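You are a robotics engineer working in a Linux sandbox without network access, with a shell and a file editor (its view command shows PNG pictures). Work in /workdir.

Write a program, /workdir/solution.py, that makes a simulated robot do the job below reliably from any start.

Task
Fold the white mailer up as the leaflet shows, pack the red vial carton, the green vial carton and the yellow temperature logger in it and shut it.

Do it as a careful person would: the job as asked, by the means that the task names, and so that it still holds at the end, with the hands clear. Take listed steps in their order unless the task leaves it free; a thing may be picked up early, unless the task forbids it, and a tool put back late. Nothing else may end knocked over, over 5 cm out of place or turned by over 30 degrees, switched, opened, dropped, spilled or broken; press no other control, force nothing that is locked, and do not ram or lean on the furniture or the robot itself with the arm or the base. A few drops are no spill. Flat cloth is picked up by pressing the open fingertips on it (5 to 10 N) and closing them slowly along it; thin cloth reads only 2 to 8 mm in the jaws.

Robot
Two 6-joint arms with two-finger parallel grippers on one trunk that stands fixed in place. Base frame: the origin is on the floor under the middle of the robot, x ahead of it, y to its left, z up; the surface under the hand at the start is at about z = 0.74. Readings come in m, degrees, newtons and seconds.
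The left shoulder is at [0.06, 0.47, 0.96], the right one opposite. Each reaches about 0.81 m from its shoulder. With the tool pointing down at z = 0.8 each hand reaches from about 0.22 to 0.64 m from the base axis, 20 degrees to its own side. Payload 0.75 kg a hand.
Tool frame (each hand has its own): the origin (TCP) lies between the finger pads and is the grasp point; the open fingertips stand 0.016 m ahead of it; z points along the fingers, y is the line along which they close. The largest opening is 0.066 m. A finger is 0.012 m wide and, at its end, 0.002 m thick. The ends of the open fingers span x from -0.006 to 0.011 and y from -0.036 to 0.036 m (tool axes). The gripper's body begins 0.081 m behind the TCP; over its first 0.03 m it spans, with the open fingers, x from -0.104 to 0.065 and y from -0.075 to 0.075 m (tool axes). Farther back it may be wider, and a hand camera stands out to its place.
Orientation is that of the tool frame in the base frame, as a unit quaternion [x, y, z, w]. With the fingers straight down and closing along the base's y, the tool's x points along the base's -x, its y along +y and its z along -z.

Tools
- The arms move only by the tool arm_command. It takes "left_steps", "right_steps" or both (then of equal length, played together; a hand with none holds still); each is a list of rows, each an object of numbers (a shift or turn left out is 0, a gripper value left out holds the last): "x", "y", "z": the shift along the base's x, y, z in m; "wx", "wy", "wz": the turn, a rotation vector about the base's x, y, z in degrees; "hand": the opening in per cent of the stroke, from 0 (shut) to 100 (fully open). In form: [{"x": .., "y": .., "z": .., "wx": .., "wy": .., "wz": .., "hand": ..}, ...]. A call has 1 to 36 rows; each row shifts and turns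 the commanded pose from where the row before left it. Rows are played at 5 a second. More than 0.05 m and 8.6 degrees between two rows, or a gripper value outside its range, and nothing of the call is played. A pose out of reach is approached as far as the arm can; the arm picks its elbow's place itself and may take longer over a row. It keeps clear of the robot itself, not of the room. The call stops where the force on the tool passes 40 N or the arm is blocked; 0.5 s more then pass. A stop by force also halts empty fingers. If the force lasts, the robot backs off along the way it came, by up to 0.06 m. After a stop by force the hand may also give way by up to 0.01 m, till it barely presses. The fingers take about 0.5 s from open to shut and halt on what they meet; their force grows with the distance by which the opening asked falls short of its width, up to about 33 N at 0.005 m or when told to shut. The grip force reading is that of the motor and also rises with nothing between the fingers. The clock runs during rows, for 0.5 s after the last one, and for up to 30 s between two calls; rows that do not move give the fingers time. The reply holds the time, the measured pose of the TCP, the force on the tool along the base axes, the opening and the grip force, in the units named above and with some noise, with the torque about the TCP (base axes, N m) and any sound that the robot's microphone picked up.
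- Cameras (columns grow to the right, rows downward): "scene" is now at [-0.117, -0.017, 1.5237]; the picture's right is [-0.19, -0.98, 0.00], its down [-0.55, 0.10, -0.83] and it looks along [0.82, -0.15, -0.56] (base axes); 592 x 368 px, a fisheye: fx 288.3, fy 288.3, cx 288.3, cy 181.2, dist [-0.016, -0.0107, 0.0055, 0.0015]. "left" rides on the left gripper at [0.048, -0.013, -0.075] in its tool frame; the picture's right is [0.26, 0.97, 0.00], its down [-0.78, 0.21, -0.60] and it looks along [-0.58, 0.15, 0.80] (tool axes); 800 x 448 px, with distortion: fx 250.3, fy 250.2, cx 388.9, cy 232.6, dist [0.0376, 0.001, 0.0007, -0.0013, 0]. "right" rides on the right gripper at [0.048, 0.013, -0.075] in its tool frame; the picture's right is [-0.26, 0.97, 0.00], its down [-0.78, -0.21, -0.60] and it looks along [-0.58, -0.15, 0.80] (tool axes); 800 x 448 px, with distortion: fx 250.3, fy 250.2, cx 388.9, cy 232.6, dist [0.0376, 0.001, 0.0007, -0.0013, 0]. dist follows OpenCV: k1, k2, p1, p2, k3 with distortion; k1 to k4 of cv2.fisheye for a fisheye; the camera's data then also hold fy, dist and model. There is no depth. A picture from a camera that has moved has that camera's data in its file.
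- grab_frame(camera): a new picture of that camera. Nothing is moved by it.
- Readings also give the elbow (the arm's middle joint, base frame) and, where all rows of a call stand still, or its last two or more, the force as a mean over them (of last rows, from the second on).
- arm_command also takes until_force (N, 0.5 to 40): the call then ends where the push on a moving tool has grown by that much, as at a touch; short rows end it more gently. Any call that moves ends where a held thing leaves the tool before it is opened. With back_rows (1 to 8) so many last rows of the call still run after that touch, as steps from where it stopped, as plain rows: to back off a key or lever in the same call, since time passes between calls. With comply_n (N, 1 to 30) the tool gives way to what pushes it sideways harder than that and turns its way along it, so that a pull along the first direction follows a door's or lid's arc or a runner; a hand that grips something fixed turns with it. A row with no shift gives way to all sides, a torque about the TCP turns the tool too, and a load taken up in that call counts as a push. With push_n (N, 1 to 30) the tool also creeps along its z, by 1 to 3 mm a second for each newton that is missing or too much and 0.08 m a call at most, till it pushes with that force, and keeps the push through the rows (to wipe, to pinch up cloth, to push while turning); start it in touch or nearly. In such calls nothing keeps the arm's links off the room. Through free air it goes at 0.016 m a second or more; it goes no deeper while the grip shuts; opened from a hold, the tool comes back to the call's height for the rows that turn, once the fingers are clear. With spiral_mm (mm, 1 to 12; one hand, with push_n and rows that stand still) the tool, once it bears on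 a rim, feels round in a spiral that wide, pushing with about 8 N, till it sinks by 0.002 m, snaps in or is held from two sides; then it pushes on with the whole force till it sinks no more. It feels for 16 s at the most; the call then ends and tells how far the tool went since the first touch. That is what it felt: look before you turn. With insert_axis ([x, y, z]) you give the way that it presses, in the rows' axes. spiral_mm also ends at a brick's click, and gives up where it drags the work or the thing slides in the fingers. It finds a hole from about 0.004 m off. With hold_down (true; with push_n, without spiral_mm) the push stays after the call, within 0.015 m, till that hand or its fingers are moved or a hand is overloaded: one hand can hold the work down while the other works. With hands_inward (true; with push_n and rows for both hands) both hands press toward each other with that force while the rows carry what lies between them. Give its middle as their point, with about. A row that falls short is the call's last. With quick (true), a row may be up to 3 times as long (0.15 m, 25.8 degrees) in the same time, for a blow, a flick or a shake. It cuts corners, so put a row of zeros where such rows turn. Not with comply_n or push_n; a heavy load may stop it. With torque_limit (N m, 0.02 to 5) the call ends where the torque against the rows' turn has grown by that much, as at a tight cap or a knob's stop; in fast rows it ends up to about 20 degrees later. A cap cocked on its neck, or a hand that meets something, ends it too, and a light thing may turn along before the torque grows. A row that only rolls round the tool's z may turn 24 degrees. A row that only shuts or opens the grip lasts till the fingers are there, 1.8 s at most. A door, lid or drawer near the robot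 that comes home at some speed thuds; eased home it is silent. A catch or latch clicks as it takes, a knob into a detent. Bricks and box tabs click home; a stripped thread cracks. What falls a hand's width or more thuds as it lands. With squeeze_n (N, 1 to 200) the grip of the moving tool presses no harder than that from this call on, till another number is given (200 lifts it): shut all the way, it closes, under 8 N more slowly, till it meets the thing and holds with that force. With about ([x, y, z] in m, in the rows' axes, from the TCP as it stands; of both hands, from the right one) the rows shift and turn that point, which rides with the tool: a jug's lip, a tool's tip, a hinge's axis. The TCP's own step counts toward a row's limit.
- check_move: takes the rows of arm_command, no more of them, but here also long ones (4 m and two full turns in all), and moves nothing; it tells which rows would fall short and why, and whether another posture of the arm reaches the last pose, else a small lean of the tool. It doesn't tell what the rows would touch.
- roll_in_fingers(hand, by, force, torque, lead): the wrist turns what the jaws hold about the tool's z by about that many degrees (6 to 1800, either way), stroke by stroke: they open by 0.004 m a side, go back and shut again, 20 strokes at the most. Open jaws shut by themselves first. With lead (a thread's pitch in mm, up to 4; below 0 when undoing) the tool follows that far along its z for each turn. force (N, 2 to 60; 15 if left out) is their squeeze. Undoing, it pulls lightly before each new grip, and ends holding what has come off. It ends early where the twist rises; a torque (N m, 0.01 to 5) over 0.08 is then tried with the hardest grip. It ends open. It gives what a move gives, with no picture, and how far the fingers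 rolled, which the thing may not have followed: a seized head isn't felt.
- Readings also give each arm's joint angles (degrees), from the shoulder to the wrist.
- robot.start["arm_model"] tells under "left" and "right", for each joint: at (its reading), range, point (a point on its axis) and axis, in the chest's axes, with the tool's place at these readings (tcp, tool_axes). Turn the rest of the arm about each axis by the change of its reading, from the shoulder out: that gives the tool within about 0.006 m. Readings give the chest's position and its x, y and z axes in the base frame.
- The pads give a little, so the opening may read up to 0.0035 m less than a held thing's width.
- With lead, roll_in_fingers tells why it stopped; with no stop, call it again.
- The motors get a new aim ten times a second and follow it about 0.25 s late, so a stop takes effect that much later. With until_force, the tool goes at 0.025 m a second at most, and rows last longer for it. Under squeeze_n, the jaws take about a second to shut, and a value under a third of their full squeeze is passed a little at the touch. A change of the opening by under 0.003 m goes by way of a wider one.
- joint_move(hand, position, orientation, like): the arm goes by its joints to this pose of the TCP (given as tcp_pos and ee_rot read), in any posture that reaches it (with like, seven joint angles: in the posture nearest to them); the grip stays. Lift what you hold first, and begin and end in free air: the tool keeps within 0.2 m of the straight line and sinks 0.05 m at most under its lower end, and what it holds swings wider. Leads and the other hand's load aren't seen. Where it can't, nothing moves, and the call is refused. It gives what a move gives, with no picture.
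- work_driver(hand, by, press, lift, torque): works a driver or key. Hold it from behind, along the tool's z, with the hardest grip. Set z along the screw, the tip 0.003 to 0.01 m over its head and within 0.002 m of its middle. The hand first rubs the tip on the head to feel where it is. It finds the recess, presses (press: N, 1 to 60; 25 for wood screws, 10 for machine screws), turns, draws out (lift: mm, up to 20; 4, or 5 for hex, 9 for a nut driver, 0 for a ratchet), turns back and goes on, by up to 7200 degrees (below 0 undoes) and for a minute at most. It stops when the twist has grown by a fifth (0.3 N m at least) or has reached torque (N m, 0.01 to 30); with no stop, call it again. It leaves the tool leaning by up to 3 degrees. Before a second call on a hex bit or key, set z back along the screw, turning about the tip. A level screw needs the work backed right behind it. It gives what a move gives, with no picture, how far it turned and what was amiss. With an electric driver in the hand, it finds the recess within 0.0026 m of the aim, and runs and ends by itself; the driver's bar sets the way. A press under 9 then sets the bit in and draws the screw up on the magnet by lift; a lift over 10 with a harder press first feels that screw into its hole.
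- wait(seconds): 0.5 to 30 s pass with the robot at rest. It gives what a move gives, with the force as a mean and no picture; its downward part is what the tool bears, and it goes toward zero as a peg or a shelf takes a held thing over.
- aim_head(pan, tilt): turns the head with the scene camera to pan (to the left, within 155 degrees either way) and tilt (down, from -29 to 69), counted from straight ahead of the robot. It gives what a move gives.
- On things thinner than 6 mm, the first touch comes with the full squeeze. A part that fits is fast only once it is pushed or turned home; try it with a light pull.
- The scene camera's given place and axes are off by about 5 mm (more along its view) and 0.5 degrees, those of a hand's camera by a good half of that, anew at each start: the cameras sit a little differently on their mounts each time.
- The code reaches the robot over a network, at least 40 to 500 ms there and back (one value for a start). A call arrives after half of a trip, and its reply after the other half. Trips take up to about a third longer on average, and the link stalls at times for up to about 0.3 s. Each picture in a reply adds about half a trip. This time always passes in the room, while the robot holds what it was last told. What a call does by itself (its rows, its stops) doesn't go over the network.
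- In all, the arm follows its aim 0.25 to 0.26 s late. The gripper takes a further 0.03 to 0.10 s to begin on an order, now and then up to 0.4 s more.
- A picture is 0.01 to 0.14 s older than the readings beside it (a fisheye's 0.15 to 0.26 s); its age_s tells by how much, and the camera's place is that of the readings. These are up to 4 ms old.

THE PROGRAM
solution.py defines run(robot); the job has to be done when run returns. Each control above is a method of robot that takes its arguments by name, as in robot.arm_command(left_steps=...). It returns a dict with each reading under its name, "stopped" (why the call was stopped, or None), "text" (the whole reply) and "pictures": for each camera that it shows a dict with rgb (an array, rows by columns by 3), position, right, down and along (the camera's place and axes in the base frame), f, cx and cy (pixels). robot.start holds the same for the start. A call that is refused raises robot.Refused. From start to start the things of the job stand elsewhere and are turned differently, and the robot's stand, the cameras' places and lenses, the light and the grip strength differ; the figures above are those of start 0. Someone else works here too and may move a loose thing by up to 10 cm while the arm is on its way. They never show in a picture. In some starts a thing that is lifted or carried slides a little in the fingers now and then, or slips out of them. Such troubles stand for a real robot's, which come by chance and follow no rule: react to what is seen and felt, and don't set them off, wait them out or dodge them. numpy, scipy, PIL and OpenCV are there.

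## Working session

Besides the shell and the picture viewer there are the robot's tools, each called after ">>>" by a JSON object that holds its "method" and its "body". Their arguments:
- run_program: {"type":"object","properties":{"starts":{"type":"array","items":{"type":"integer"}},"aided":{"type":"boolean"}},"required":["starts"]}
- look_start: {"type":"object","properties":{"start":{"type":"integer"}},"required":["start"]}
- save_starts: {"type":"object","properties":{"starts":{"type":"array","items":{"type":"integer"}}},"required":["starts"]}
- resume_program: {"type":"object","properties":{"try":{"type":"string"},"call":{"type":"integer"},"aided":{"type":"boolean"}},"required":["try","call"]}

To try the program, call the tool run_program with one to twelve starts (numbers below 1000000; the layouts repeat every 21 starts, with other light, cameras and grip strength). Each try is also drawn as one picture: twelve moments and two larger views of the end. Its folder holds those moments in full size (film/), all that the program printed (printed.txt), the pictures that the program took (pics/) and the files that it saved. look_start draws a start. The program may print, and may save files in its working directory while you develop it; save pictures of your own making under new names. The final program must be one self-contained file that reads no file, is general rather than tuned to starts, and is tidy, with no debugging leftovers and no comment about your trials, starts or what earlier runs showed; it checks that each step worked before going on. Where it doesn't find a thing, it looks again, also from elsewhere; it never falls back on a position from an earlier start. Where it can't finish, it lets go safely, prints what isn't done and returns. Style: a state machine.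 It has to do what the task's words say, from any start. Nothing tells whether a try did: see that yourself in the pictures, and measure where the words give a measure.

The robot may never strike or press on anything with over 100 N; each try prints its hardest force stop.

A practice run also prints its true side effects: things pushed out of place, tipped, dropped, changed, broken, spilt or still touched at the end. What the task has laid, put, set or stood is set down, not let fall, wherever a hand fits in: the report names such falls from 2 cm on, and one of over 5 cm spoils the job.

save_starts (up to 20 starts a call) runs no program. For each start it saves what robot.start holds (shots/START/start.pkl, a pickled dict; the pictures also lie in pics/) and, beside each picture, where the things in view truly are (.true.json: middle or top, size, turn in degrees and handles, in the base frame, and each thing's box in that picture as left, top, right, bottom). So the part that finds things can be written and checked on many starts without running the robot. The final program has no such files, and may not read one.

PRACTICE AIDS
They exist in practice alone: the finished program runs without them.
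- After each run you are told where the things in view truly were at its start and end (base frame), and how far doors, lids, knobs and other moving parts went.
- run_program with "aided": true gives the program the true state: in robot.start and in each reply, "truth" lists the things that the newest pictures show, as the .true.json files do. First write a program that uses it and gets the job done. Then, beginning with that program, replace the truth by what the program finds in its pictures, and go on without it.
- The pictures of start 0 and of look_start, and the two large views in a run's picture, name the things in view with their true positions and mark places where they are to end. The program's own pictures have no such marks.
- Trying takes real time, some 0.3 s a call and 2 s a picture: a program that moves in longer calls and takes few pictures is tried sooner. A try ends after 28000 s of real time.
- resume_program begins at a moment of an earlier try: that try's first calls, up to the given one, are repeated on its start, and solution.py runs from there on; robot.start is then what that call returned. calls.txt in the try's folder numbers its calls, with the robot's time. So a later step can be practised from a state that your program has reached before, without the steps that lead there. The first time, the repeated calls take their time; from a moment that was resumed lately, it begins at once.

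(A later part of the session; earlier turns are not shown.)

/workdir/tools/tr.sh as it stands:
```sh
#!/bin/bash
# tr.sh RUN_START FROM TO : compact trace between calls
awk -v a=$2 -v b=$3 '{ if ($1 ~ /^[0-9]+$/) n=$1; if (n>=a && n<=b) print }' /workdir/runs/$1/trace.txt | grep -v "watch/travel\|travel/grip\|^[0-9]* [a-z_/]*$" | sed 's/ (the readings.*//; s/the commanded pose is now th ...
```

```bash
cd /workdir; cat dev/moves.py
```

```text
# ---------------------------------------------------------------- holding and sliding the mailer
# Lengths that pass through mm(), and those in the tables of keys, are millimetres in the mailer's frame.

def lower(rig, hand, p, along, closing, width, z):
    """Brings both fingertips down over a point of the card, to a height. Returns their pose for any height."""
    at = lambda z: rig.box @ pose(mm(*p, z), along, closing, UP)
    rig.travel(hand, [at(40) @ shift(0, 0, -0.05), at(40), at(5)], width)
    rig.move({hand: [at(40), at(z)]}, speed=0.08, settle=1)
    return at


def bear_down(rig, hand, tip, force, speed):
    """Presses on the card, with the reading (which includes the joints' friction) well under the robot's limit."""
    rig.move({hand: tip}, speed=speed, push={hand: -force * UP})
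    excess = np.linalg.norm(hand.force) - 26
    if excess > 1:
        rig.follow(hand, [(tip, (min(excess, force) - force) * UP)])


def hold(rig, hand, p, along, closing=None, width=0.03, force=10):
    """Holds the card down at a point with both fingertips."""
    at = lower(rig, hand, p, along, cross(along, UP) if closing is None else closing, width, 5.5)
    bear_down(rig, hand, at(5), force, 0.001)


def let_go(rig, hand, away):
    """Stops pressing and draws the hand off."""
    rig.move({hand: hand.aimed})
    lifted = shift(0, 0, 0.008) @ hand.aimed
    rig.move({hand: [lifted, frame(rig.box[:3, :3] @ away) @ lifted]}, speed=0.1)


def stand_inside(rig, hand, v, width):
    """Holds the floor down, with the backs of the fingers as stops for the front and back walls."""
    at = lower(rig, hand, (0, hand.sign * v), (0, -hand.sign * 0.25, -1), (1, 0, 0), 0.04, 20)
    if width > 0.043:
        rig.grip({hand: width})      # while off the floor, which the fingertips would drag along
    rig.move({hand: at(10)}, speed=0.025)
    bear_down(rig, hand, at(5), 13, 0.007)


def leave_inside(rig, hand):
    rig.move({hand: shift(0, 0, 0.002) @ hand.aimed})
    if hand.opening > 0.033:
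        rig.grip({hand: 0.03})
    let_go(rig, hand, mm(0, hand.sign * 25, 110))


def on_ridge(box, s, z):
    """Both fingers laid across the top of a side wall."""
    return box @ pose(mm(-22, s * 76, z + 65), (0, -s * 0.92, -0.39), (1, 0, 0), -UP)


def sliding_hold(rig, hand):
    """Where a hand presses to slide the mailer: its pose for a pose of the mailer and a height, and its opening."""
    if hand.side in rig.locked:
        return lambda box, z: on_ridge(box, hand.sign, z), 0.025
    spot = mm(-25, hand.sign * 146)
    spot[0] += np.clip(0.27 - apply(rig.box, np.r_[spot, 0])[0], 0, 0.04)      # the gripper keeps off the robot's base
    if rig.angles['back'] < 30:
        spot = apply(inv(rig.box), (max(rig.box[0, 3], 0.27), rig.box[1, 3] + 0.085 * hand.sign, TABLE))[:2]
    return lambda box, z: pose(apply(box, np.r_[spot, z / 1000]), (-0.1, -0.7 * hand.sign, -1), (0, 1, 0)), 0


def slide(rig, goal, holds, drive):
    """Presses both hands, which hover over their holds, on the card and slides the mailer to a goal."""
    start = rig.box
    rig.move({h: at(start, 5) for h, at in holds.items()}, speed=0.07, settle=1)
    rig.move({h: at(start, 4) for h, at in holds.items()}, speed=0.003, push={h: -7 * UP for h in holds})
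    push = {h: drive * unit((at(goal, 0) - at(start, 0))[:3, 3] + 1e-6) - 7 * UP for h, at in holds.items()}
    rig.move({h: at(goal, 4) for h, at in holds.items()}, speed=0.04, push=push)
    rig.box = goal
    rig.move({h: shift(0, 0, 0.003) @ h.tip for h in holds})
    rig.move({h: at(goal, 50) for h, at in holds.items()}, speed=0.1)


# ---------------------------------------------------------------- lifting a flat flap

class Rub:
    """One pad rubbing up the edge of a flat flap, which friction takes along."""

    def __init__(self, rig, hand, u, v, length):
        self.rig, self.hand, self.length = rig, hand, length
        self.hinge, self.out = mm(u, hand.sign * v, 0.6), np.array([0, hand.sign, 0.0])

    def ray(self, degrees):
        return np.cos(np.radians(degrees)) * self.out + np.sin(np.radians(degrees)) * UP

    def at(self, degrees, beyond):
        p = self.hinge + (self.length + beyond) / 1000 * self.ray(degrees)
        return self.rig.box @ pose(p, -0.15 * self.out - UP, UP - self.out, (-1, 0, 0), STROKE)

    def load(self, degrees, lift):
        return self.rig.box[:3, :3] @ (lift * min(1, degrees / 10) * self.ray(degrees + 90) - 7 * self.ray(degrees))

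    def come(self):
        self.rig.travel(self.hand, [shift(0, 0, 0.09) @ self.at(0, 20), self.at(0, 0), self.at(50, 0)], STROKE)

    def stroke(self, steps):
        rig, hand = self.rig, self.hand
        rig.move({hand: shift(0, 0, 0.012) @ self.at(0, 8)})
        rig.move({hand: self.at(0, 6)}, speed=0.04, settle=2)
        rig.follow(hand, steps)
        rig.move({hand: self.at(25, 15)}, speed=0.07)


def rub_ear(rig, wall, hand):
    """Lifts an ear of the front or back wall off the table, far enough for a finger to get under it."""
    rub, down = Rub(rig, hand, FACING[wall] * 84, 90, 49), -1.5 * UP
    at, load = rub.at, lambda degrees: rub.load(degrees, 1.5)
    rub.come()
    for _ in range(2):
        rub.stroke([(at(0, 2), down), (at(0, -2), down), (at(0, -2), load(0) / 2 + down), (at(0, -2), load(0)),
                    (at(22, -3.5), load(22)), (at(45, -5), load(45)), (at(55, -10), load(45) / 2), (at(55, -10), 0 * UP)])
    rig.move({hand: shift(0, 0, 0.09) @ at(0, 20)})


def rub_side(rig, hand):
    """Lifts a side flap off the table, turning it about its innermost crease."""
    rub, down = Rub(rig, hand, 0, 93.2, 131), -2 * UP
    at, load = rub.at, lambda degrees: rub.load(degrees, 2)
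    rub.come()
    rub.stroke([(at(0, 4), down), (at(0, -1), down), (at(0, -1), load(0) / 2 + down), (at(0, -1), load(0) + down / 2)]
               + [(at(45 * t, -1 - 2 * t), load(45 * t) * (1 - t * t / 2)) for t in (0.2, 0.45, 0.72, 1)]
               + [(at(45, -3), 0 * UP)])


# ---------------------------------------------------------------- the front and back walls

def hold_wall(rig, wall, hand):
    hold(rig, hand, (FACING[wall] * 82, hand.sign * 35), (-0.2, -hand.sign * 0.3, -1))


def ear_grip(box, wall, s, degrees):
    """Fingertips on an ear, next to its crease, with the wall at an angle."""
    panel, along = folded(wall, {wall: degrees}), unit((0, -s * 0.72, -0.69))
    normal = unit(cross(panel[:3, 0], along))
    p = apply(panel, mm(FACING[wall] * 103, s * 90, 1.5)) + 0.009 * cross(panel[:3, 0], normal)
    return box @ aim(p, along, normal)


def pinch(rig, hand, what):
    """Shuts the jaws on card."""
    rig.grip({hand: 0})
    if not 0.001 < hand.width < 0.006:
        raise Trouble(f'the {hand.side} hand did not get hold of the {what}')


def pinch_ear(rig, wall, hand):
    """Shuts the jaws on a wall's ear; while the wall lies flat, one finger first slips under the raised ear."""
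    s, f = hand.sign, FACING[wall]

    def under(v, z, width, u=88):
        p = mm(f * u, s * v, z) + width / 2 * unit((0, -s * 0.69, 0.72))
        return rig.box @ frame(p, ear_grip(np.eye(4), wall, s, 0)[:3, :3])

    arc = [ear_grip(rig.box, wall, s, a) for a in np.linspace(rig.angles[wall], 160, 17)]
    if rig.angles[wall] < 30:
        entry = [under(190, 80, STROKE), under(158, 12, STROKE), under(150, 5, STROKE)]
        rig.travel(hand, entry + arc + [arc[15] @ shift(0, 0, -0.1)], STROKE)
        rig.move({hand: entry[1:]}, speed=0.08, settle=1)
        rig.move({hand: [under(130, 5, STROKE), under(120, 12, STROKE)]}, speed=0.04)
        rig.move({hand: under(104, 4, 0.028, 103)}, speed=0.02, opening={hand: 0.028})
        rig.move({hand: arc[0]}, speed=0.008, opening={hand: 0.006})
    else:
        rig.travel(hand, [arc[0] @ shift(0, 0, -0.08)] + arc + [arc[15] @ shift(0, 0, -0.1)], 0.055)
        rig.move({hand: arc[0]}, speed=0.05, settle=1)
    pinch(rig, hand, wall + ' ear')


def lay_wall_over(rig, wall, hand, helper):
    """Turns a wall over toward the floor by its pinched ear, while the helper holds a side flap."""
    hold(rig, helper, (FACING[wall] * -10, helper.sign * 150), (-0.3, hand.sign * 0.55, -0.78))
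    rig.follow(hand, [(ear_grip(rig.box, wall, hand.sign, a), -UP * np.interp(a, (60, 120, 170), (0, 4, 12)))
                      for a in range(6, 151, 6) if a > rig.angles[wall]])
    rig.angles.update({wall: 147, f'{hand.side} {wall} ear': -38, f'{helper.side} {wall} ear': -27})
    let_go(rig, helper, mm(0, helper.sign * 20, 90))


def press_wall(rig, wall, hand, holder):
    """Takes over a wall that the holder has laid over, presses it toward the floor and lets it rise."""
    s, f = hand.sign, FACING[wall]

    def on(degrees, off=0):
        p = apply(folded(wall, {wall: degrees}), mm(f * 108, s * 15, -off))
        return rig.box @ pose(p, (-0.3 * (wall == 'back'), -s * 0.15, -1), (0, 1, 0), (-f, 0, 0))

    away = frame(rig.box[:3, :3] @ mm(f * 45, 0, 20)) @ on(100)
    rig.travel(hand, [shift(0, 0, 0.06) @ on(142), on(142), on(165), on(100), away], 0.02)
    rig.move({hand: on(142, 5)}, speed=0.06)
    rig.follow(hand, [(on(144), -4 * UP), (on(148), -10 * UP)])
    rig.move({holder: holder.tip})
    rig.grip({holder: 0.02})
    rig.move({holder: holder.aimed @ shift(0, 0, -0.1)})
    for a, force in ((153, 14), (157, 17), (160, 19)):
        if np.linalg.norm(hand.force) < 29:
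            rig.follow(hand, [(on(a), -force * UP)] * 2)
    rig.follow(hand, [(on(a), -max(0, a - 135) / 3 * UP) for a in range(155, 99, -8)])
    rig.move({hand: away}, speed=0.06)
    if wall == 'back':
        rig.move({hand: frame(rig.box[:3, :3] @ mm(10, s * 170, 30)) @ away})
    rig.angles.update({wall: 95, f'left {wall} ear': -38, f'right {wall} ear': -38})


def bend_lid_back(rig, hand):
    """Bends the upright lid back, out of the way, by one of its wings."""
    def grip(lid):
        panel, along = folded('lid', {'back': 94, 'lid': lid}), unit((0, -hand.sign * 0.9, -0.43))
        normal = unit(cross(panel[:3, 0], along))
        p = apply(panel, mm(170, hand.sign * 82, 1.5)) + 0.008 * cross(panel[:3, 0], normal)
        return rig.box @ aim(p, along, normal)

    arc, back = [grip(lid) for lid in np.linspace(rig.angles['lid'], -100, 21)], shift(0, 0, -0.085)
    rig.travel(hand, [arc[0] @ back] + arc + [grip(-50) @ back], 0.04)
    rig.move({hand: arc[0]}, speed=0.06, settle=1)
    pinch(rig, hand, 'wing')
    rig.move({hand: arc[1:]}, speed=0.05)
    rig.move({hand: [grip(lid) for lid in range(-95, -49, 5)]}, speed=0.06)
    rig.grip({hand: 0.04})
    rig.move({hand: grip(-50) @ back})
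    rig.angles.update({'back': 89, 'lid': -45, hand.side + ' wing': 8})


# ---------------------------------------------------------------- ears and wings
# One finger stays outside the parent panel while the other goes round the crease and lays the flap flat on it.

def wrap_key(panel, s, u, along, v, inner, outer, force=0):
    """A key for jaws that reach along a panel from its side, their pads so far inside and outside of it."""
    f = np.sign(u)
    tip = panel @ pose(mm(u, s * v, 1.5 + (inner + outer) / 2), (-f * along, -s, 0), UP, camera=(-f, 0, 0))
    return tip, (inner - outer) / 1000, -s * force * panel[:3, 1]


# distance from the crease of the wall, then v, inner pad, outer pad and push
EAR = [(110, 190, -52, -52), (50, 160, -52, -52), (28, 112, -52, -52), (28, 124, -20, -20), (28, 126, 12, -12),
       (28, 111, 34, -12), (28, 88, 40, -10, 3), (28, 74, 38, -8, 6), (28, 67, 29, -6, 6), (28, 68, 14, -5, 2),
       (28, 70, 0, 0), (28, 70, 0, 0), (28, 73, 26, 0), (25, 80, 40, 2), (25, 82, 43, 4), (25, 100, 40, 0),
       (90, 160, 37, -10)]
# v, inner pad, outer pad and push
WING = [(180, -30, -30), (150, -20, -20), (122, -14, -14), (119, 24, -14), (111, 35, -16), (98, 43, -16),
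        (80, 44, -16, 3), (66, 40, -14, 6), (57, 30, -10, 6), (56, 14, -6, 2), (58, 0, 0), (58, 0, 0), (62, 26, 0),
        (72, 44, -2), (78, 50, -2), (100, 50, -4), (160, 45, -12)]


def wrap(rig, hand, keys):
    rig.travel(hand, [key[0] for key in keys], 0)
    rig.stroke(hand, keys[1:3], speed=0.08)
    rig.stroke(hand, keys[3:12])
    rig.stroke(hand, keys[12:], speed=0.07)


def fold_ear(rig, wall, hand):
    panel = rig.box @ folded(wall, {wall: np.clip(rig.angles[wall], 87, 93)})
    wrap(rig, hand, [wrap_key(panel, hand.sign, FACING[wall] * (54 + h), 0.49, *key) for h, *key in EAR])
    rig.angles.update({wall: 90, f'{hand.side} {wall} ear': 91})


def fold_wing(rig, hand):
    lid = rig.box @ folded('lid', {'back': 90, 'lid': rig.angles['lid']})
    wrap(rig, hand, [wrap_key(lid, hand.sign, 176, 0.32, *key) for key in WING])
    rig.angles[hand.side + ' wing'] = 91


def fold_tuck(rig, hand):
    """Pinches the tuck flap from its side and creases it, no more than leaves it spring enough to hold the lid."""
    def grip(tuck):
        panel = folded('tuck', {'back': 90, 'lid': rig.angles['lid'], 'tuck': tuck})
        return rig.box @ panel @ pose(mm(244, hand.sign * 58, 1.5), (-0.3, -hand.sign, 0), UP, (-1, 0, 0))

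    arc, back = [grip(a) for a in np.linspace(rig.angles['tuck'], 125, 14)], shift(0, 0, -0.05)
    rig.travel(hand, [arc[0] @ back] + arc + [grip(58) @ back], 0.03)
    rig.move({hand: arc[0]}, speed=0.06, settle=1)
    pinch(rig, hand, 'tuck flap')
    rig.move({hand: arc[1:]}, speed=0.05)
    rig.move({hand: [grip(a) for a in np.linspace(115, 58, 7)]}, speed=0.06)
    rig.grip({hand: 0.03})
    rig.move({hand: grip(58) @ back})
    rig.angles['tuck'] = 56


# ---------------------------------------------------------------- the side walls

def side_key(box, s, v, z, lean, width):
    """A key with the outer fingertip at (v, z), the hand leaning outward."""
    c, n = np.cos(np.radians(lean)), np.sin(np.radians(lean))
    return box @ pose(mm(0, s * v, z), (0, -s * n, -c), (0, -s * c, n), span=width / 1000), width / 1000, 0 * UP


def roll_key(box, s, angle, r, lean):
    """A key with the outer fingertip at the side wall and the inner one on the rolled part, r from its crease."""
    half, a, b = np.radians([angle / 2, angle, lean])
    v = 93.2 - 6.8 * np.sin(half) - r * np.sin(a) + 2.5 * np.cos(a)
    z = 64.6 + 6.8 * np.cos(half) + r * np.cos(a) + 2.5 * np.sin(a)
    width = (95.5 - v) / np.cos(b)
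    return side_key(box, s, 95.5, z - width * np.sin(b), lean, width)


LIFT = [(262, 70, 56, 66), (240, 8, 59, 66), (180, 7, 59, 66), (176, 20, 59, 66), (162, 42, 57, 66), (140, 60, 54, 66),
        (116, 70, 50, 66), (150, 58, 52, 66), (215, 62, 52, 66), (240, 70, 52, 0)]
SWEEP = [(230, 24, 50, 0), (180, 28, 50, 0), (158, 55, 50, 0), (128, 75, 45, 0), (97, 82, 42, 0)]
ROLL = [(30, 12, 42), (60, 17, 42), (90, 23, 38), (120, 32, 27), (145, 40, 14)]
SQUEEZE = [(98, 26, -4, 34), (98, 14, -4, 38), (98, 14, -4, 29), (97.5, 17, -4, 14), (92, 18, -4, 0)]
RESWEEP = [(210, 40, 68, 66), (140, 26, 68, 66), (116, 39, 64, 66), (98, 46, 55, 66)]


def locked_angles(side):
    return {side + ' outer': 90, side + ' top': 80, side + ' inner': 100, side + ' front ear': 90, side + ' back ear': 90}


def side_keys(rig, hand):
    lift, sweep, squeeze = ([side_key(rig.box, hand.sign, *key) for key in keys] for keys in (LIFT, SWEEP, SQUEEZE))
    return lift, sweep, [roll_key(rig.box, hand.sign, *key) for key in ROLL], squeeze


def lift_side(rig, hand):
    """Slips a finger under a side flap that stands off the table and creases the outer wall."""
    lift, sweep, roll, squeeze = side_keys(rig, hand)
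    rig.travel(hand, [key[0] for key in lift + sweep + roll + squeeze], STROKE)
    rig.move({hand: lift[1][0]}, settle=1)
    rig.stroke(hand, lift[2:7], speed=0.05)
    rig.stroke(hand, lift[7:], speed=0.08)
    rig.angles[hand.side + ' outer'] = 32


def roll_side(rig, hand):
    """Stands the outer wall up, rolls the inner wall over the ears and draws its tabs into the floor."""
    lift, sweep, roll, squeeze = side_keys(rig, hand)
    sweep = lift[-1:] + sweep
    if rig.angles[hand.side + ' top'] > 25:      # a flap that was rolled before yields at its ridge, so is pushed below it
        sweep, roll = [side_key(rig.box, hand.sign, *key) for key in RESWEEP], roll[2:]
    rig.travel(hand, [key[0] for key in sweep + roll + squeeze], sweep[0][1])
    rig.stroke(hand, sweep[1:], speed=0.06)
    rig.angles.update({f'{hand.side} {name}': a for name, a in (('outer', 50), ('top', 56), ('inner', 40))})
    for _ in range(2):
        rig.heard = ''
        rig.stroke(hand, roll[:-1])
        rig.stroke(hand, roll[-1:] + squeeze[:2])
        rig.stroke(hand, squeeze[2:])
        rig.grip({hand: 0})
        rig.grip({hand: 0}, squeeze_n=12)
        for z, force in ((15, 5), (13, 8), (12, 10)):
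            rig.follow(hand, [(side_key(rig.box, hand.sign, 92, z, -4, 0)[0], -force * UP)] * 2)
            if 'click' in rig.heard:
                break
        rig.move({hand: shift(0, 0, 0.004) @ hand.tip})
        rig.grip({hand: 0.024}, squeeze_n=200)
        if 'click' in rig.heard:
            break
        roll = roll[-3:]
        rig.stroke(hand, squeeze[:1] + roll[::-1], speed=0.06)
    rig.move({hand: side_key(rig.box, hand.sign, 102, 100, 0, 24)[0]})
    rig.angles.update(locked_angles(hand.side))


# ---------------------------------------------------------------- shutting the lid

def hold_ridge(rig, hand):
    """Presses on the top of a side wall, where the fingers also stop the lid's wing."""
    at = lambda z: on_ridge(rig.box, hand.sign, z)
    rig.travel(hand, [at(30) @ shift(0, 0, -0.05), at(30), at(5)], 0.025)
    rig.move({hand: [at(20), at(6)]}, speed=0.08, settle=2)
    rig.move({hand: at(4)}, speed=0.004, push={hand: -8 * UP})


def leave_ridge(rig, hand):
    rig.move({hand: hand.aimed})
    rig.move({hand: shift(0, 0, 0.003) @ hand.aimed})
    rig.move({hand: frame(rig.box[:3, :3] @ mm(-5, hand.sign * 60, 20)) @ hand.aimed})


def back_up(rig, hand):
    """Lays the back of a finger against the back wall, as a stop."""
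    for slant in (0.45, 0.38, 0.3):
        along = (-slant, -hand.sign * 0.75, -0.48)
        at = lambda u, z: rig.box @ pose(mm(u, hand.sign * 24, z), along, cross(along, UP), -UP)
        if hand.can_follow([at(85, 80), at(68, 42), at(58, 42)]):
            break
    rig.travel(hand, [at(85, 80), at(68, 42), at(58, 42)], 0)
    rig.move({hand: at(68, 42)}, speed=0.08, settle=2)
    rig.move({hand: at(60, 42)}, speed=0.02)


def lid_key(box, s, lid, tuck, d, a, off, lean):
    """A key with the front fingertip on the tuck flap and the rear one off the lid's top, d and a from their crease."""
    along = unit((lean, -s * 0.825, -0.565))
    panels = [folded(name, {'back': 90, 'lid': lid, 'tuck': tuck}) for name in ('tuck', 'lid')]
    tips = contacts = np.array([apply(panels[0], mm(221.5 + d, -s * 10, 0)), apply(panels[1], mm(221.5 - a, 0, -off))])
    across = np.zeros(3)
    for _ in range(4):
        tips = contacts - [0.0053 * abs(across @ panel[:3, 2]) * panel[:3, 2] for panel in panels]
        tips[1, 1] -= (tips[1] - tips[0]) @ along / along[1]
        across = cross(unit(tips[1] - tips[0]), along)
    width = np.linalg.norm(tips[1] - tips[0])
    return box @ pose(tips[0], along, tips[1] - tips[0], (0, s, 0), span=width), width, 0 * UP


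RAISE = [(-45, 52, 27, -26, 25, -0.05), (-40, 72, 26, -18, 27, -0.05), (-25, 77, 25, -8, 24, -0.05),
         (-10, 79, 25, 8, 18, -0.05), (5, 80, 25, 20, 10, -0.05), (18, 80, 26, 26, 5, -0.05)]
CATCH = [(24, 82, 31, 28, 5, -0.05), (24, 92, 35, 30, 6, 0), (22, 105, 35, 30, 4, 0), (18, 116, 34, 30, 0, 0)]
ENTER = [(30, 117, 34, 30, 0, 0.05), (42, 118, 34, 31, 0, 0.15), (54, 119, 33, 32, 0, 0.25), (66, 119, 32, 33, 0, 0.3)]
SEAT = [(69, 102, 22, 33, 0, 0.3), (76, 60, 20, 33, 0, 0.2), (84, 30, 24, 30, 0, 0.15), (92, 15, 28, 28, 0, 0.1)]


def lid_keys(rig, hand, table):
    return [lid_key(rig.box, hand.sign, *key) for key in table]


def catch_tuck(rig, hand):
    """Presses on the tuck flap till the lid is up against the helper, then folds the flap in between the fingers."""
    lid, tuck = rig.angles['lid'], rig.angles['tuck']
    if lid < 10:
        table = [(lid, tuck, 27, *RAISE[0][3:])] + [key for key in RAISE[1:] if key[0] > lid] + CATCH
    else:
        table = [(lid, tuck - 15, 30, 26, 10, 0)] + [(lid, *key[1:]) for key in CATCH]
    keys, first = lid_keys(rig, hand, table), lid_key(rig.box, hand.sign, *table[0])[0]
    rig.travel(hand, [shift(0.02 * (lid < 10), 0, 0.04) @ first] + [key[0] for key in keys + lid_keys(rig, hand, ENTER + SEAT)], keys[0][1])
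    rig.move({hand: shift(0.012 * (lid < 10), 0, 0.004) @ first}, settle=1)
    rig.stroke(hand, keys[:-len(CATCH)])
    rig.stroke(hand, keys[-len(CATCH):])
    rig.angles.update(lid=max(lid, 26), tuck=108)


def seat_lid(rig, hand):
    """Swings the caught tuck flap in behind the front wall and presses the lid down."""
    rig.stroke(hand, lid_keys(rig, hand, [key for key in ENTER[:-1] if key[0] > rig.angles['lid'] - 5] + ENTER[-1:]))
    rig.stroke(hand, lid_keys(rig, hand, SEAT))
    rig.move({hand: shift(0, 0, 0.06) @ hand.aimed})
    rig.angles.update(lid=91, tuck=89)


# ---------------------------------------------------------------- the things to pack

def grip_on(place, item, end, roll, pitch):
    """Fingertips across a thing that lies at a place, the camera toward one of its ends."""
    return (place @ turn(UP, end) @ shift(0, 0, max(0.005, item.size[2] - 0.013)) @ turn((1, 0, 0), roll)
            @ pose((0, 0, 0), (pitch, 0, -1), (0, 1, 0), camera=(1, 0, 0)))


def off_thing(tip):
    """The way on which the fingers leave a thing that they have set down."""
    return [shift(0, 0, 0.025) @ tip, shift(0, 0, 0.045) @ tip, shift(0, 0, 0.055) @ tip @ shift(0, 0, -0.03)]


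def route_of(rig, hand, item, start, way):
    """The fingertips' route that takes a thing from a place along a way, leaning as needed to keep clear; or None."""
    packing = in_mailer(rig, way[-1][:3, 3])        # there the camera has to be on the lid's side, and the hand lean off it
    others = cKDTree(np.vstack([other.points() for other in rig.items
                                if other is not item and other.pose is not None and not other.packed] + [UP * 9]))
    for roll, pitch in ((0, 0.25), (0, 0), (0, 0.5), (12, 0.25), (22, 0.25), (30, 0.25), (0, 0.9), (20, 0.6), (35, 0.6)):
        options = []
        for end, other, side, swing in product((0, 180), (0,) if packing else (0, 180), {roll, -roll}, (0, 180)):
            grasp, places = grip_on(start, item, end, side, pitch), [grip_on(place, item, other, 0, pitch) for place in way]
            lifted = shift(0, 0, (way[0] - start)[2, 3]) @ grasp
            if swing and gap(lifted, places[0])[1] < 120:      # a wide turn may go either way round
                continue
            middle = blend(lifted, places[0], 0.5)
            route = [grasp @ shift(0, 0, -0.07), grasp, lifted, turn(UP, swing, middle[:3, 3]) @ middle, *places]
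            balls = [gripper_balls(tip @ inv(TIP), item.size[1] + 0.02) for tip in route]
            near = min((others.query(centres)[0] - radii).min() for centres, radii in balls)
            if min(room_for(*ball) for ball in balls) > 0.004 and (pitch == 0.25 or not packing):
                try:
                    q = hand.posture_for(route + off_thing(route[-1]))
                except Trouble:
                    continue
                cost = gap(grasp, route[-1])[1] + swing / 4 + 10 * np.abs(q - hand.q).sum() - 2e4 * min(near, 0.005)
                options.append((cost, len(options), route))
        if options:
            return min(options)[2]
    return None


def descend(rig, hand, goal, up):
    """Lowers a hand to a pose, the last bit in steps. Where it touches, it backs off and tells how far short it is."""
    rig.move({hand: frame(0.022 * up) @ goal}, speed=0.07, settle=2)
    for height in (0.01, 0.005, 0):
        rig.move({hand: frame(height * up) @ goal}, speed=0.04)
        short = (hand.tip - goal)[:3, 3] @ up
        if short > height + 0.0025 and hand.force[2] > 12:
            rig.move({hand: frame((short + 0.002) * up) @ goal})
            return short
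    return 0


def pick_up(rig, hand, item, way):
    """Grips a thing, after a last look at it from just above. Returns the route on which to carry it."""
    opening, sure = item.size[1] + (0.012 if in_mailer(rig, item.pose[:3, 3]) else 0.02), False
    for _ in range(5):
        route = route_of(rig, hand, item, item.pose, way)
        if route is None:
            raise Trouble(f'the {hand.side} hand cannot reach the {item.name}')
        distance, angle = gap(hand.tip, route[0])
        if sure and distance < 0.03 and angle < 30 and hand.trace(route, hand.q) is not None:
            break
        rig.travel(hand, route, opening)
        sure = sight_item(rig, item, hand)
    else:
        raise Trouble(f'the {item.name} is not seen clearly')
    _, grasp, *route = route
    if descend(rig, hand, grasp, -grasp[:3, 2]) and hand.tip[2, 3] > TABLE + 0.018:      # lower, it is the table
        raise Trouble(f'the fingers do not get round the {item.name}')
    rig.grip({hand: 0}, squeeze_n=15)
    rig.load = hand, item, grasp, max(tip[2, 3] for tip in route)
    check_load(rig)
    return route


def check_load(rig):
    hand, item = rig.load[:2]
    if not -0.005 < hand.width - item.size[1] < 0.004:
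        raise Trouble(f'the {item.name} is not held properly')


def set_free(rig):
    """Opens the jaws just enough to leave the thing that they hold, and lifts them off it."""
    hand, rig.load = rig.load[0], None
    rig.grip({hand: min(STROKE, hand.width + 0.007)}, squeeze_n=200)
    clear, *away = off_thing(hand.aimed)
    rig.move({hand: clear}, speed=0.05)
    rig.move({hand: away})


def carry(rig, hand, item, way):
    """Takes a thing along a way and sets it down at its end."""
    *over, end = pick_up(rig, hand, item, way)
    rig.move({hand: over})
    check_load(rig)
    short = descend(rig, hand, end, UP)
    check_load(rig)
    if short > 0.012:
        raise Trouble(f'the {item.name} meets something on its way down')
    set_free(rig)
    item.pose = way[-1]


def put_back(rig):
    """Takes the thing that a hand holds back to where it was gripped."""
    hand, _, grasp, top = rig.load
    if gap(hand.tip, grasp)[0] > 0.02:
        rig.move({hand: [shift(0, 0, top - tip[2, 3]) @ tip for tip in (hand.tip, grasp)]}, speed=0.08)
        descend(rig, hand, grasp, UP)
    set_free(rig)


def make_room(rig, hand, item, v):
    """Goes down at v between the cartons with shut jaws, and opens them to push the cartons apart."""
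    at = lambda v, z: grip_on(rig.box @ frame(mm(7, v, z)), item, 0, 0, 0.25)
    rig.travel(hand, [at(v, 85), at(v, 5)] + off_thing(at(0, 5)), 0)
    rig.move({hand: at(v, 50)}, settle=1)
    if descend(rig, hand, at(v, 6), UP) > 0.012:
        raise Trouble('the fingers do not get between the cartons')
    rig.stroke(hand, [(shift(0, 0, 0.002) @ at(0, 6), 0.044, 0 * UP)], speed=0.02)
    rig.grip({hand: 0.025})
    rig.move({hand: off_thing(hand.aimed)})
```

```bash
cd /workdir; cat dev/steps.py
```

```text
# ---------------------------------------------------------------- looking and checking

WORK_Y = -0.04      # the mailer is folded this far to the left of the robot's middle
PACKING = (0.365, -0.01, 0)      # where it stands while the lid is worked and the things are packed


def locate(rig, *hands, loose=()):
    """Finds the mailer's pose and angles anew, from the head and from these hands."""
    views = [rig.look(hand) for hand in (None, *hands)]
    for item in rig.items:
        if not item.packed:
            notice(rig, item, views[0])
    track(rig, views, loose)
    return views[0]


def inspect(rig, *loose):
    """Looks the mailer over with all cameras but that of a hand which holds it."""
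    free = [hand for hand in rig.hands.values() if hand is not rig.holder]
    for hand in free:
        rig.watch(hand)
    return locate(rig, *free, loose=loose)


def confirm(rig, *hands):
    """Makes sure that the mailer is still about where the hands were sent."""
    before = rig.box
    locate(rig, *hands)
    if gap(before, rig.box)[0] > 0.015 or gap(before, rig.box)[1] > 8:
        raise Trouble('the mailer has moved')


def expect(rig, name, low, high):
    if not low <= rig.angles[name] <= high:
        raise Trouble(f'the {name} panel stands at {rig.angles[name]:.0f} degrees')


def seek(rig, item):
    """Looks for a thing from the head, then with both hands from several places."""
    if item.pose is not None or notice(rig, item, rig.look()):
        return
    for x, y in ((0.3, 0.3), (0.5, 0.3), (0.3, 0.1)):
        for hand in rig.hands.values():
            rig.travel(hand, [pose((x, WORK_Y + hand.sign * y, 0.97), (0.15, 0, -1), (0, 1, 0), (1, 0, 0))], STROKE)
            if notice(rig, item, rig.look(hand)) or notice(rig, item, rig.look()):
                return
            rig.watch(hand)
    raise Trouble(f'the {item.name} is not in sight')


def release(rig):
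    if rig.holder:
        leave_inside(rig, rig.holder)
        rig.holder = None
        inspect(rig)


def take_hold(rig, hand, v, width):
    """Has this hand, and no other, stand inside the mailer."""
    release(rig)
    stand_inside(rig, hand, v, width)
    rig.holder = hand
    rig.watch(rig.other(hand))
    confirm(rig, rig.other(hand))


def bring(rig, x, y, yaw, slack=1.0):
    """Slides the mailer to where the next step suits the arms."""
    goal = on_table(x, y, yaw)
    for tries in range(5):
        if gap(rig.box, goal)[0] < 0.012 * slack and gap(rig.box, goal)[1] < 4 * slack + max(0, tries - 1):
            return
        release(rig)
        holds = {}
        for hand in rig.hands.values():
            holds[hand], opening = sliding_hold(rig, hand)
            rig.travel(hand, [holds[hand](rig.box, 50), holds[hand](rig.box, 3), holds[hand](goal, 3)], opening)
        confirm(rig, rig.left, rig.right)
        slide(rig, goal, holds, 2.5 + 1.5 * min(tries, 2))
        inspect(rig)
        slack = max(slack, 1)
    raise Trouble('the mailer does not slide to its place')


def in_the_way(points, margin=0):
    """Whether any of these points lies where the hands come low while they fold."""
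    x, y = np.abs(points[:, :2] - (0.392, WORK_Y)).T - margin
    return (((x < 0.16) & (y < 0.325)) | ((x < 0.09) & (y < 0.39))).any()


def way_in(box, hand, v):
    """The way by which a hand brings a thing into the mailer, to v beside the middle of its floor."""
    places = (-15, hand.sign * 200, 42), (-15, hand.sign * 165, 82), (-15, v, 82), (0, v, 82), (0, v, 4)
    return [box @ frame(mm(*place)) for place in places]


def set_aside(rig, hand, item):
    """Takes a thing to the nearest spot that is out of the way and from which it can be packed."""
    others = cKDTree(np.vstack([other.points() for other in rig.items if other is not item]))
    spots = [on_table(x, WORK_Y + hand.sign * y, yaw) for x in np.arange(0.26, 0.58, 0.015)
             for y in np.arange(0.35, 0.47, 0.015) for yaw in (0, 90)]
    for spot in sorted(spots, key=lambda spot: gap(spot, item.pose)[0]):
        points, way = item.points(spot), [shift(0, 0, 0.04) @ spot, spot]
        same = gap(spot, item.pose)[0] < 0.02 and abs(spot[:3, 0] @ item.pose[:3, 0]) > 0.95
        if (not same and not in_the_way(points, 0.008) and points[:, 1].max() < 0.39 and others.query(points)[0].min() > 0.026
                and route_of(rig, hand, item, spot, way_in(on_table(*PACKING), hand, item.place))
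                and route_of(rig, hand, item, item.pose, way)):
            carry(rig, hand, item, way)
            return inspect(rig)
    raise Trouble(f'the {item.name} cannot be set aside')


def hand_for(rig, item):
    return rig.left if item.pose[1, 3] > rig.box[1, 3] else rig.right


def clear_table(rig):
    """Sets aside what lies in the way."""
    for item in rig.items:
        seek(rig, item)
    for item in rig.items:
        if in_the_way(item.points()):
            release(rig)
            set_aside(rig, hand_for(rig, item), item)


# ---------------------------------------------------------------- the states of the job

def find_mailer(rig):
    """The flat blank's rough place, with the head's picture that shows it."""
    for pan, tilt in ((0, 48), (15, 55), (-15, 55), (0, 38)):
        rig.take(rig.robot.aim_head(pan=pan, tilt=tilt))
        scene = rig.look()
        box = find_blank(scene)
        if box is not None:
            return box, scene
    raise Trouble('the mailer is not in sight')


def survey(rig):
    """Finds the blank and the leaflet, and calibrates the arms and the cameras on the blank."""
    hands, rig.box, rig.head = list(rig.hands.values()), None, np.eye(4)
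    for hand in hands:
        hand.error, hand.mount = 0 * hand.error, hand.mount_read
        rig.jump(hand, hand.joints_for(aim((0.33, hand.sign * 0.36, 1.02), -UP, (0, 1, 0)), hand.q)[0])
    rig.grip({hand: STROKE for hand in hands})
    box, scene = find_mailer(rig)
    rough, seen, misfit = box, [], np.inf
    for hand in hands:
        s, c = hand.sign, np.maximum(box[:3, 3], (0.3, -1, 0))
        for p, lean, roll in (((20, 100, 150), (-0.35, 0.35), 0), ((0, 100, 100), (0, 0.35), 70), ((0, 60, 80), (0, 0.8), 0)):
            place = aim(c + mm(*p) * (1, s, 1), (lean[0], -s * lean[1], -1), (0, 1, 0)) @ turn(UP, s * roll)
            rig.move({hand: place}, speed=0.2, spin=38)
            view = rig.look(hand)
            if hand.mount is hand.mount_read:
                hand.mount_read = inv(hand.tcp) @ view.reported
                hand.mount = fit_mount(view, hand.mount_read, hand.width)[0]
                view.pose = hand.camera(view.q)
            fit = sight_blank(view, box)
            if fit:
                seen.append((view, *fit))
                box, misfit = calibrate(hands, seen, box)
        rig.move({hand: aim(c + (0, s * 0.22, 0.14), (0, -s * 0.5, -1), (0, 1, 0))}, speed=0.2)
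    if len(seen) < 5 or misfit > 2 or gap(rough, box)[0] > 0.03:
        raise Trouble('the views of the mailer do not agree')
    rig.box = on_table(*box[:2, 3], yaw_of(box))
    camera = fit_camera(scene, inv(rig.box) @ scene.reported, BLANK_EDGES, scene.pale, (6, 4, 3, 2, 2),
                        (0.007, np.radians(0.7)), 10)[0]
    rig.head = rig.box @ camera @ inv(scene.reported)
    scene.pose = rig.head @ scene.reported
    rig.board = find_board(scene, rig.box)
    for item in rig.items:
        notice(rig, item, scene)


def raise_wall(rig, wall):
    hand, helper = rig.left, rig.right
    ear = f'{hand.side} {wall} ear'
    if wall == 'back':
        bring(rig, min(0.33, rig.board - 0.288), WORK_Y, -10)
    else:
        bring(rig, 0.357, WORK_Y, -6, 2)
    clear_table(rig)
    if rig.angles[wall] < 84:
        if rig.angles[wall] < 30:
            hold_wall(rig, wall, helper)
            confirm(rig, hand)
            for _ in range(3):
                if rig.angles[ear] < 16:
                    rub_ear(rig, wall, hand)
                    rig.angles[ear] = 20
                    locate(rig, hand, loose=[ear])
            expect(rig, ear, 14, 60)
        pinch_ear(rig, wall, hand)
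        if rig.angles[wall] < 30:
            let_go(rig, helper, mm(0, helper.sign * 60, 40))
        lay_wall_over(rig, wall, hand, helper)
        locate(rig, helper, loose=[wall])
        expect(rig, wall, 130, 170)
        press_wall(rig, wall, helper, hand)
        inspect(rig, wall)
    expect(rig, wall, 84, 110)


def lid_back(rig):
    hand, helper = rig.left, rig.right
    bring(rig, 0.357, WORK_Y, -6)
    if rig.angles['lid'] > -33:
        hold(rig, helper, (-40, hand.sign * 30), (0.15, hand.sign * 0.1, -1), (1, 0, 0), 0, 14)
        confirm(rig, hand)
        bend_lid_back(rig, hand)
        let_go(rig, helper, mm(-10, 0, 90))
        inspect(rig, 'lid')
    expect(rig, 'lid', -65, -33)


def fold_ears(rig, hand):
    """Folds the two ears on a hand's side, which also stands their walls up true."""
    ears = {wall: f'{hand.side} {wall} ear' for wall in ('front', 'back')}
    due = lambda wall: rig.angles[ears[wall]] < 80 or (rig.angles[wall] < 85.5 and not rig.locked)
    if any(map(due, ears)):
        bring(rig, 0.388, WORK_Y, -3, 1 if hand is rig.left else 2)
        clear_table(rig)
        take_hold(rig, rig.other(hand), 25 if hand is rig.left else 38, 0.051)
    for wall, ear in ears.items():
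        if due(wall):
            fold_ear(rig, wall, hand)
            inspect(rig, ear)
        expect(rig, ear, 80, 110)


def lock_side(rig, hand):
    flap = [f'{hand.side} {name}' for name in ('outer', 'top', 'inner')]
    height = lambda: apply(folded(flap[2], rig.angles), mm(0, hand.sign * 224, 0))[2]
    if hand.side not in rig.locked:
        if rig.angles[flap[0]] < 20:
            fold_ears(rig, hand)
            bring(rig, 0.388, WORK_Y, -3, 2.5)
            clear_table(rig)
        take_hold(rig, rig.other(hand), 25 if rig.locked else 38, 0.04)
        for _ in range(5):
            if height() < 0.011:
                rub_side(rig, hand)
                locate(rig, hand, loose=flap)
        if height() < 0.011:
            raise Trouble(f'the {hand.side} side flap does not come off the table')
        if rig.angles[flap[0]] < 24:
            lift_side(rig, hand)
            locate(rig, hand, loose=flap)
            expect(rig, flap[0], 20, 70)
        roll_side(rig, hand)
        inspect(rig, *flap)
        expect(rig, flap[0], 84, 96)
        rig.locked.append(hand.side)
        rig.angles.update(locked_angles(hand.side), front=90, back=90)


def set_sides(rig):
    """Presses both side walls home, on the way to where the lid is worked."""
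    bring(rig, *PACKING, 0)


def crease_lid(rig, hand):
    wing = hand.side + ' wing'
    if rig.angles['tuck'] < 45 or rig.angles[wing] < 84:
        bring(rig, *PACKING, 2)
        release(rig)
        rig.holder = rig.other(hand)
        hold(rig, rig.holder, (-10, rig.holder.sign * 5), (0, hand.sign * 0.25, -1), (1, 0, 0), 0.022, 12)
        confirm(rig, hand)
    if rig.angles['tuck'] < 45:
        fold_tuck(rig, hand)
        inspect(rig, 'tuck', 'lid')
        expect(rig, 'tuck', 45, 80)
    if rig.angles[wing] < 84:
        fold_wing(rig, hand)
        inspect(rig, wing, 'lid')
        expect(rig, wing, 84, 115)


def lies_at(rig, item, scene):
    """Where a thing lies across the floor (mm), if it is in its place: a carton on each side, the logger between."""
    v = place_across(rig, item, scene) if item.packed else None
    return v if v is not None and abs(v - 1.2 * item.place) < 19 else None


def pack(rig, count):
    """Lays the first so many things in the mailer."""
    release(rig)
    bring(rig, *PACKING, 2)
    scene = inspect(rig)
    for item in rig.items[:count]:
        if lies_at(rig, item, scene) is not None:
            continue
        item.packed = False
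        notice(rig, item, scene)
        seek(rig, item)
        hand, inside = hand_for(rig, item), in_mailer(rig, item.pose[:3, 3])
        v = item.place if item.place or inside else part_cartons(rig, hand, item, scene)
        way = way_in(rig.box, hand, v)[3 * inside:]
        if not route_of(rig, hand, item, item.pose, way):
            set_aside(rig, hand, item)
        carry(rig, hand, item, way)
        item.packed, scene = True, inspect(rig)
        if lies_at(rig, item, scene) is None:
            raise Trouble(f'the {item.name} is not in its place')


def part_cartons(rig, hand, item, scene):
    """Sees to it that the fingers with the logger fit between the cartons. Returns the middle between them."""
    for _ in range(3):
        right, left = (lies_at(rig, carton, scene) for carton in rig.items[:2])
        if right is None or left is None:
            break
        if left - right > 99:
            return (left + right) / 2
        make_room(rig, hand, item, (left + right) / 2)
        scene = inspect(rig)
    raise Trouble('the cartons leave no room between them')


def shut(rig):
    hand, helper = rig.right, rig.left
    if rig.angles['lid'] < 84:
        bring(rig, *PACKING, 2)
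        if rig.angles['lid'] < 10:
            hold_ridge(rig, helper)
            confirm(rig, hand)
            catch_tuck(rig, hand)
            leave_ridge(rig, helper)
        else:
            catch_tuck(rig, hand)
        rig.watch(helper)
        locate(rig, helper, loose=('lid', 'tuck'))
        expect(rig, 'lid', 10, 70)
        expect(rig, 'tuck', 80, 128)
        back_up(rig, helper)
        seat_lid(rig, hand)
        let_go(rig, helper, mm(15, helper.sign * 30, 60))
        inspect(rig, 'lid', 'tuck')
    expect(rig, 'lid', 84, 100)


def back_off(rig):
    """Lets go safely: puts back what is carried, and draws both hands out the way they point."""
    for hand in rig.hands.values():
        hand.stopped()
        hand.lead = LEAD.mean(0)
        rig.resume(hand, hand.chain.fk(hand.q + hand.lead))
    if rig.load and rig.load[0].width > 0.01:
        put_back(rig)
    rig.load = rig.holder = None
    for hand in rig.hands.values():
        if hand.tip[2, 3] < TABLE + 0.17:
            inside = rig.box is not None and in_mailer(rig, hand.tip[:3, 3]) and hand.opening > 0.033 and hand.tip[2, 3] < TABLE + 0.012
            rig.grip({hand: 0.03 if inside else max(hand.opening, min(STROKE, hand.width + 0.014))}, squeeze_n=200)
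            out = shift(0, 0, 0.003) @ hand.aimed @ shift(0, 0, -0.07)
            rig.move({hand: out}, speed=0.06)
            rig.move({hand: shift(0, 0, 0.03) @ out})


def recover(rig):
    """Lets go, and finds out anew how everything stands."""
    back_off(rig)
    if rig.box is not None:
        inspect(rig, *free_creases(rig))
        rig.locked = [side for side in rig.locked if rig.angles[side + ' outer'] > 80]


def states(rig):
    left, right = rig.left, rig.right
    return [('survey', survey), ('back wall', raise_wall, 'back'), ('lid back', lid_back),
            ('front wall', raise_wall, 'front'), ('left ears', fold_ears, left), ('right ears', fold_ears, right),
            ('right side', lock_side, right), ('left side', lock_side, left), ('set sides', set_sides),
            ('right wing', crease_lid, right), ('left wing', crease_lid, left), ('red carton', pack, 1),
            ('green carton', pack, 2), ('logger', pack, 3), ('shut', shut)]


def work(rig, index=0, troubled=False):
    table, failures = states(rig), Counter()
    while index < len(table):
        name, step, *arguments = table[index]
        enter(rig, name, troubled)
        try:
            if troubled:
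                recover(rig)
            step(rig, *arguments)
            index, troubled = index + 1, False
        except (Trouble, rig.robot.Refused) as trouble:
            print(f'{name}: {trouble}')
            failures[name], troubled = failures[name] + 1, True
            if failures[name] > 4:
                back_off(rig)
                print('not done:', ', '.join(state[0] for state in table[index:]))
                return


def enter(rig, name, troubled):
    pass


def run(robot):
    work(Rig(robot))
```

```bash
cd /workdir; cat tools/tq.sh; tools/tq.sh 089_start12 779 830 "zzzz" | cut -c1-220; ls runs/089_start12/pics | tail -40 | tr '\n' ' '
```

```text
#!/bin/bash
/workdir/tools/tr.sh $1 $2 $3 300 | grep -v "${4:-XXXX}" | sed 's/ \(Ltop\|Rtop\|Linner\|Rinner\)[:=][-+0-9]*//g; s/ \[\(red\|green\|yellow\)[^]]*\]//g' | cut -c1-170
781 hold_ridge/travel L 33,256,348 off 5,1,149 F 0,-1,-6 w25.0 R -33,-287,201 off -0,0,1 F 7,0,-4 w66.1
782 hold_ridge/travel L 145,317,163 off 111,61,-185 F 1,1,6 w25.0
783 hold_ridge/travel L -19,122,114 off -164,-195,-49 F 3,-2,4 w25.0
784 shut/hold_ridge L -22,77,68 off -0,1,-3 F -7,6,6 w25.0 R -34,-287,201 off -1,-0,1 F 6,0,-4 w66.1
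785 hold_ridge/settle L -24,75,68 off -2,-1,-3 F -1,2,-6 w25.0
786 hold_ridge/settle L -24,76,70 off -2,-0,-1 F 7,-5,-10 w25.0 R -34,-287,202 off -1,-0,1 F 4,-0,-4 w66.1
787 shut/hold_ridge L -23,77,67 off -1,1,-2 F -6,3,16 w25.0 R -34,-287,202 off -1,-0,1 F 4,0,-4 w66.1
  #67 q0.91 box 363,-6,7 moved -0,0,0  ERR 4,-2,0.5 Lwing:+4
791 catch_tuck/travel L -22,76,66 off -1,1,-3 F -3,3,16 w25.0 R 41,-373,133 off 75,-86,-67 F -10,-1,1 w51.1
792 catch_tuck/travel R 169,-453,166 off 128,-79,33 F -11,-0,1 w51.1
793 catch_tuck/travel R 325,-355,389 off 156,98,222 F -15,-2,-0 w51.1
794 catch_tuck/travel R 168,-189,307 off -157,165,-81 F -22,-5,-7 w51.1
795 catch_tuck/travel R 168,-4,176 off 0,186,-132 F -21,-13,-0 w51.1
796 shut/catch_tuck R 164,-2,137 off 1,-2,-13 F 26,13,-2 w51.1 lid=-51 tuck=65
797 catch_tuck/settle R 162,1,140 off -1,1,-10 F 27,14,-4 w51.1 lid=-50
798 shut/catch_tuck R 17,5,151 off -0,1,-2 F 12,8,-2 w52.0 lid=18 tuck=83
799 shut/catch_tuck L -23,76,66 off -1,0,-3 F -2,1,15 w24.7 R 12,9,140 off -2,2,-0 F -12,-9,5 w41.1 tuck=117
800 shut/leave_ridge L -20,75,68 off 1,-1,-1 F 4,-3,1 w24.8 [white 363,-5,1,-85,0] tuck=113
801 shut/leave_ridge L -22,76,69 off -0,0,-3 F 7,-6,-10 w25.0
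802 shut/leave_ridge L -25,135,91 off 1,-1,-1 F 7,-5,-9 w25.0
  #68 q0.93 box 368,-6,5 moved 6,-0,-2 lid=21 tuck=112 ERR 4,-1,0.1
809 back_up/travel L 16,257,274 off 2,2,63 F -1,-1,-7 w0.0 lid=20
810 back_up/travel L 83,28,72 off 67,-228,-202 F -16,9,4 w0.0
811 shut/back_up L 67,24,39 off -1,-0,-3 F 3,-2,2 w0.0
812 back_up/settle L 68,23,41 off 0,-1,-1 F -9,5,-1 w0.0 R 8,11,140 off -0,3,-0 F -4,-4,5 w40.8
813 back_up/settle L 68,25,42 off 0,1,-0 F -1,-1,-2 w0.0
814 shut/back_up L 60,25,32 off -0,1,-10 F 16,-8,-8 w0.0
815 shut/seat_lid L 60,24,33 off -0,0,-9 F 14,-7,-9 w0.0 R -28,15,88 off -2,4,2 F -1,0,7 w41.3 [white 368,-4,1,-86,0] lid=64 tuck=115
816 shut/seat_lid L 60,24,34 off -0,0,-8 F 11,-6,-7 w0.0 R -36,13,89 off 15,3,26 F -6,-13,21 w56.0 [white 364,-4,1,-86,0] lid=65 tuck=105
817 shut/seat_lid R -49,9,115 off 2,-1,-7 F 1,1,-8 w55.4 [white 352,-8,1,-86,0]
818 shut/let_go R -49,9,116 off 2,-1,-7 F 2,2,-7 w55.4
819 shut/let_go L 73,54,100 off -2,0,-10 F 16,-9,-6 w0.0 R -49,9,117 off 2,-1,-6 F 2,2,-7 w55.4
  #69 q0.82 box 356,-9,4 moved -12,-2,-0 lid=81 tuck=86 ERR 4,-1,-0.2 lid:+16 tuck:-20
!! the lid panel stands at 81 degrees
== shut @828 t1246
829 back_off/resume L 28,258,207 off -1,0,-1 F -2,0,-4 w65.8
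830 back_off/resume R -9,-287,201 off -0,-0,0 F 1,-1,-2 w66.0
  #70 q0.93 box 356,-10,4 moved -0,-1,0 lid=66 tuck=99 Louter=87 Lwing=92 Router=90 Rwing=84 ERR 4,-3,0.1 Rwing:-6 tuck:-6
913_left.json 913_left.png 914_right.json 914_right.png 926_scene.json 926_scene.png 927_left.json 927_left.png 928_right.json 928_right.png 934_scene.json 934_scene.png 935_left.json 935_left.png 936_right.json 936_right.png 953_scene.json 953_scene.png 954_left.json 954_left.png 955_right.json 955_right.png 964_scene.json 964_scene.png 965_left.json 965_left.png 966_right.json 966_right.png 984_scene.json 984_scene.png 985_left.json 985_left.png 986_right.json 986_right.png 995_scene.json 995_scene.png 996_left.json 996_left.png 997_right.json 997_right.png 
```

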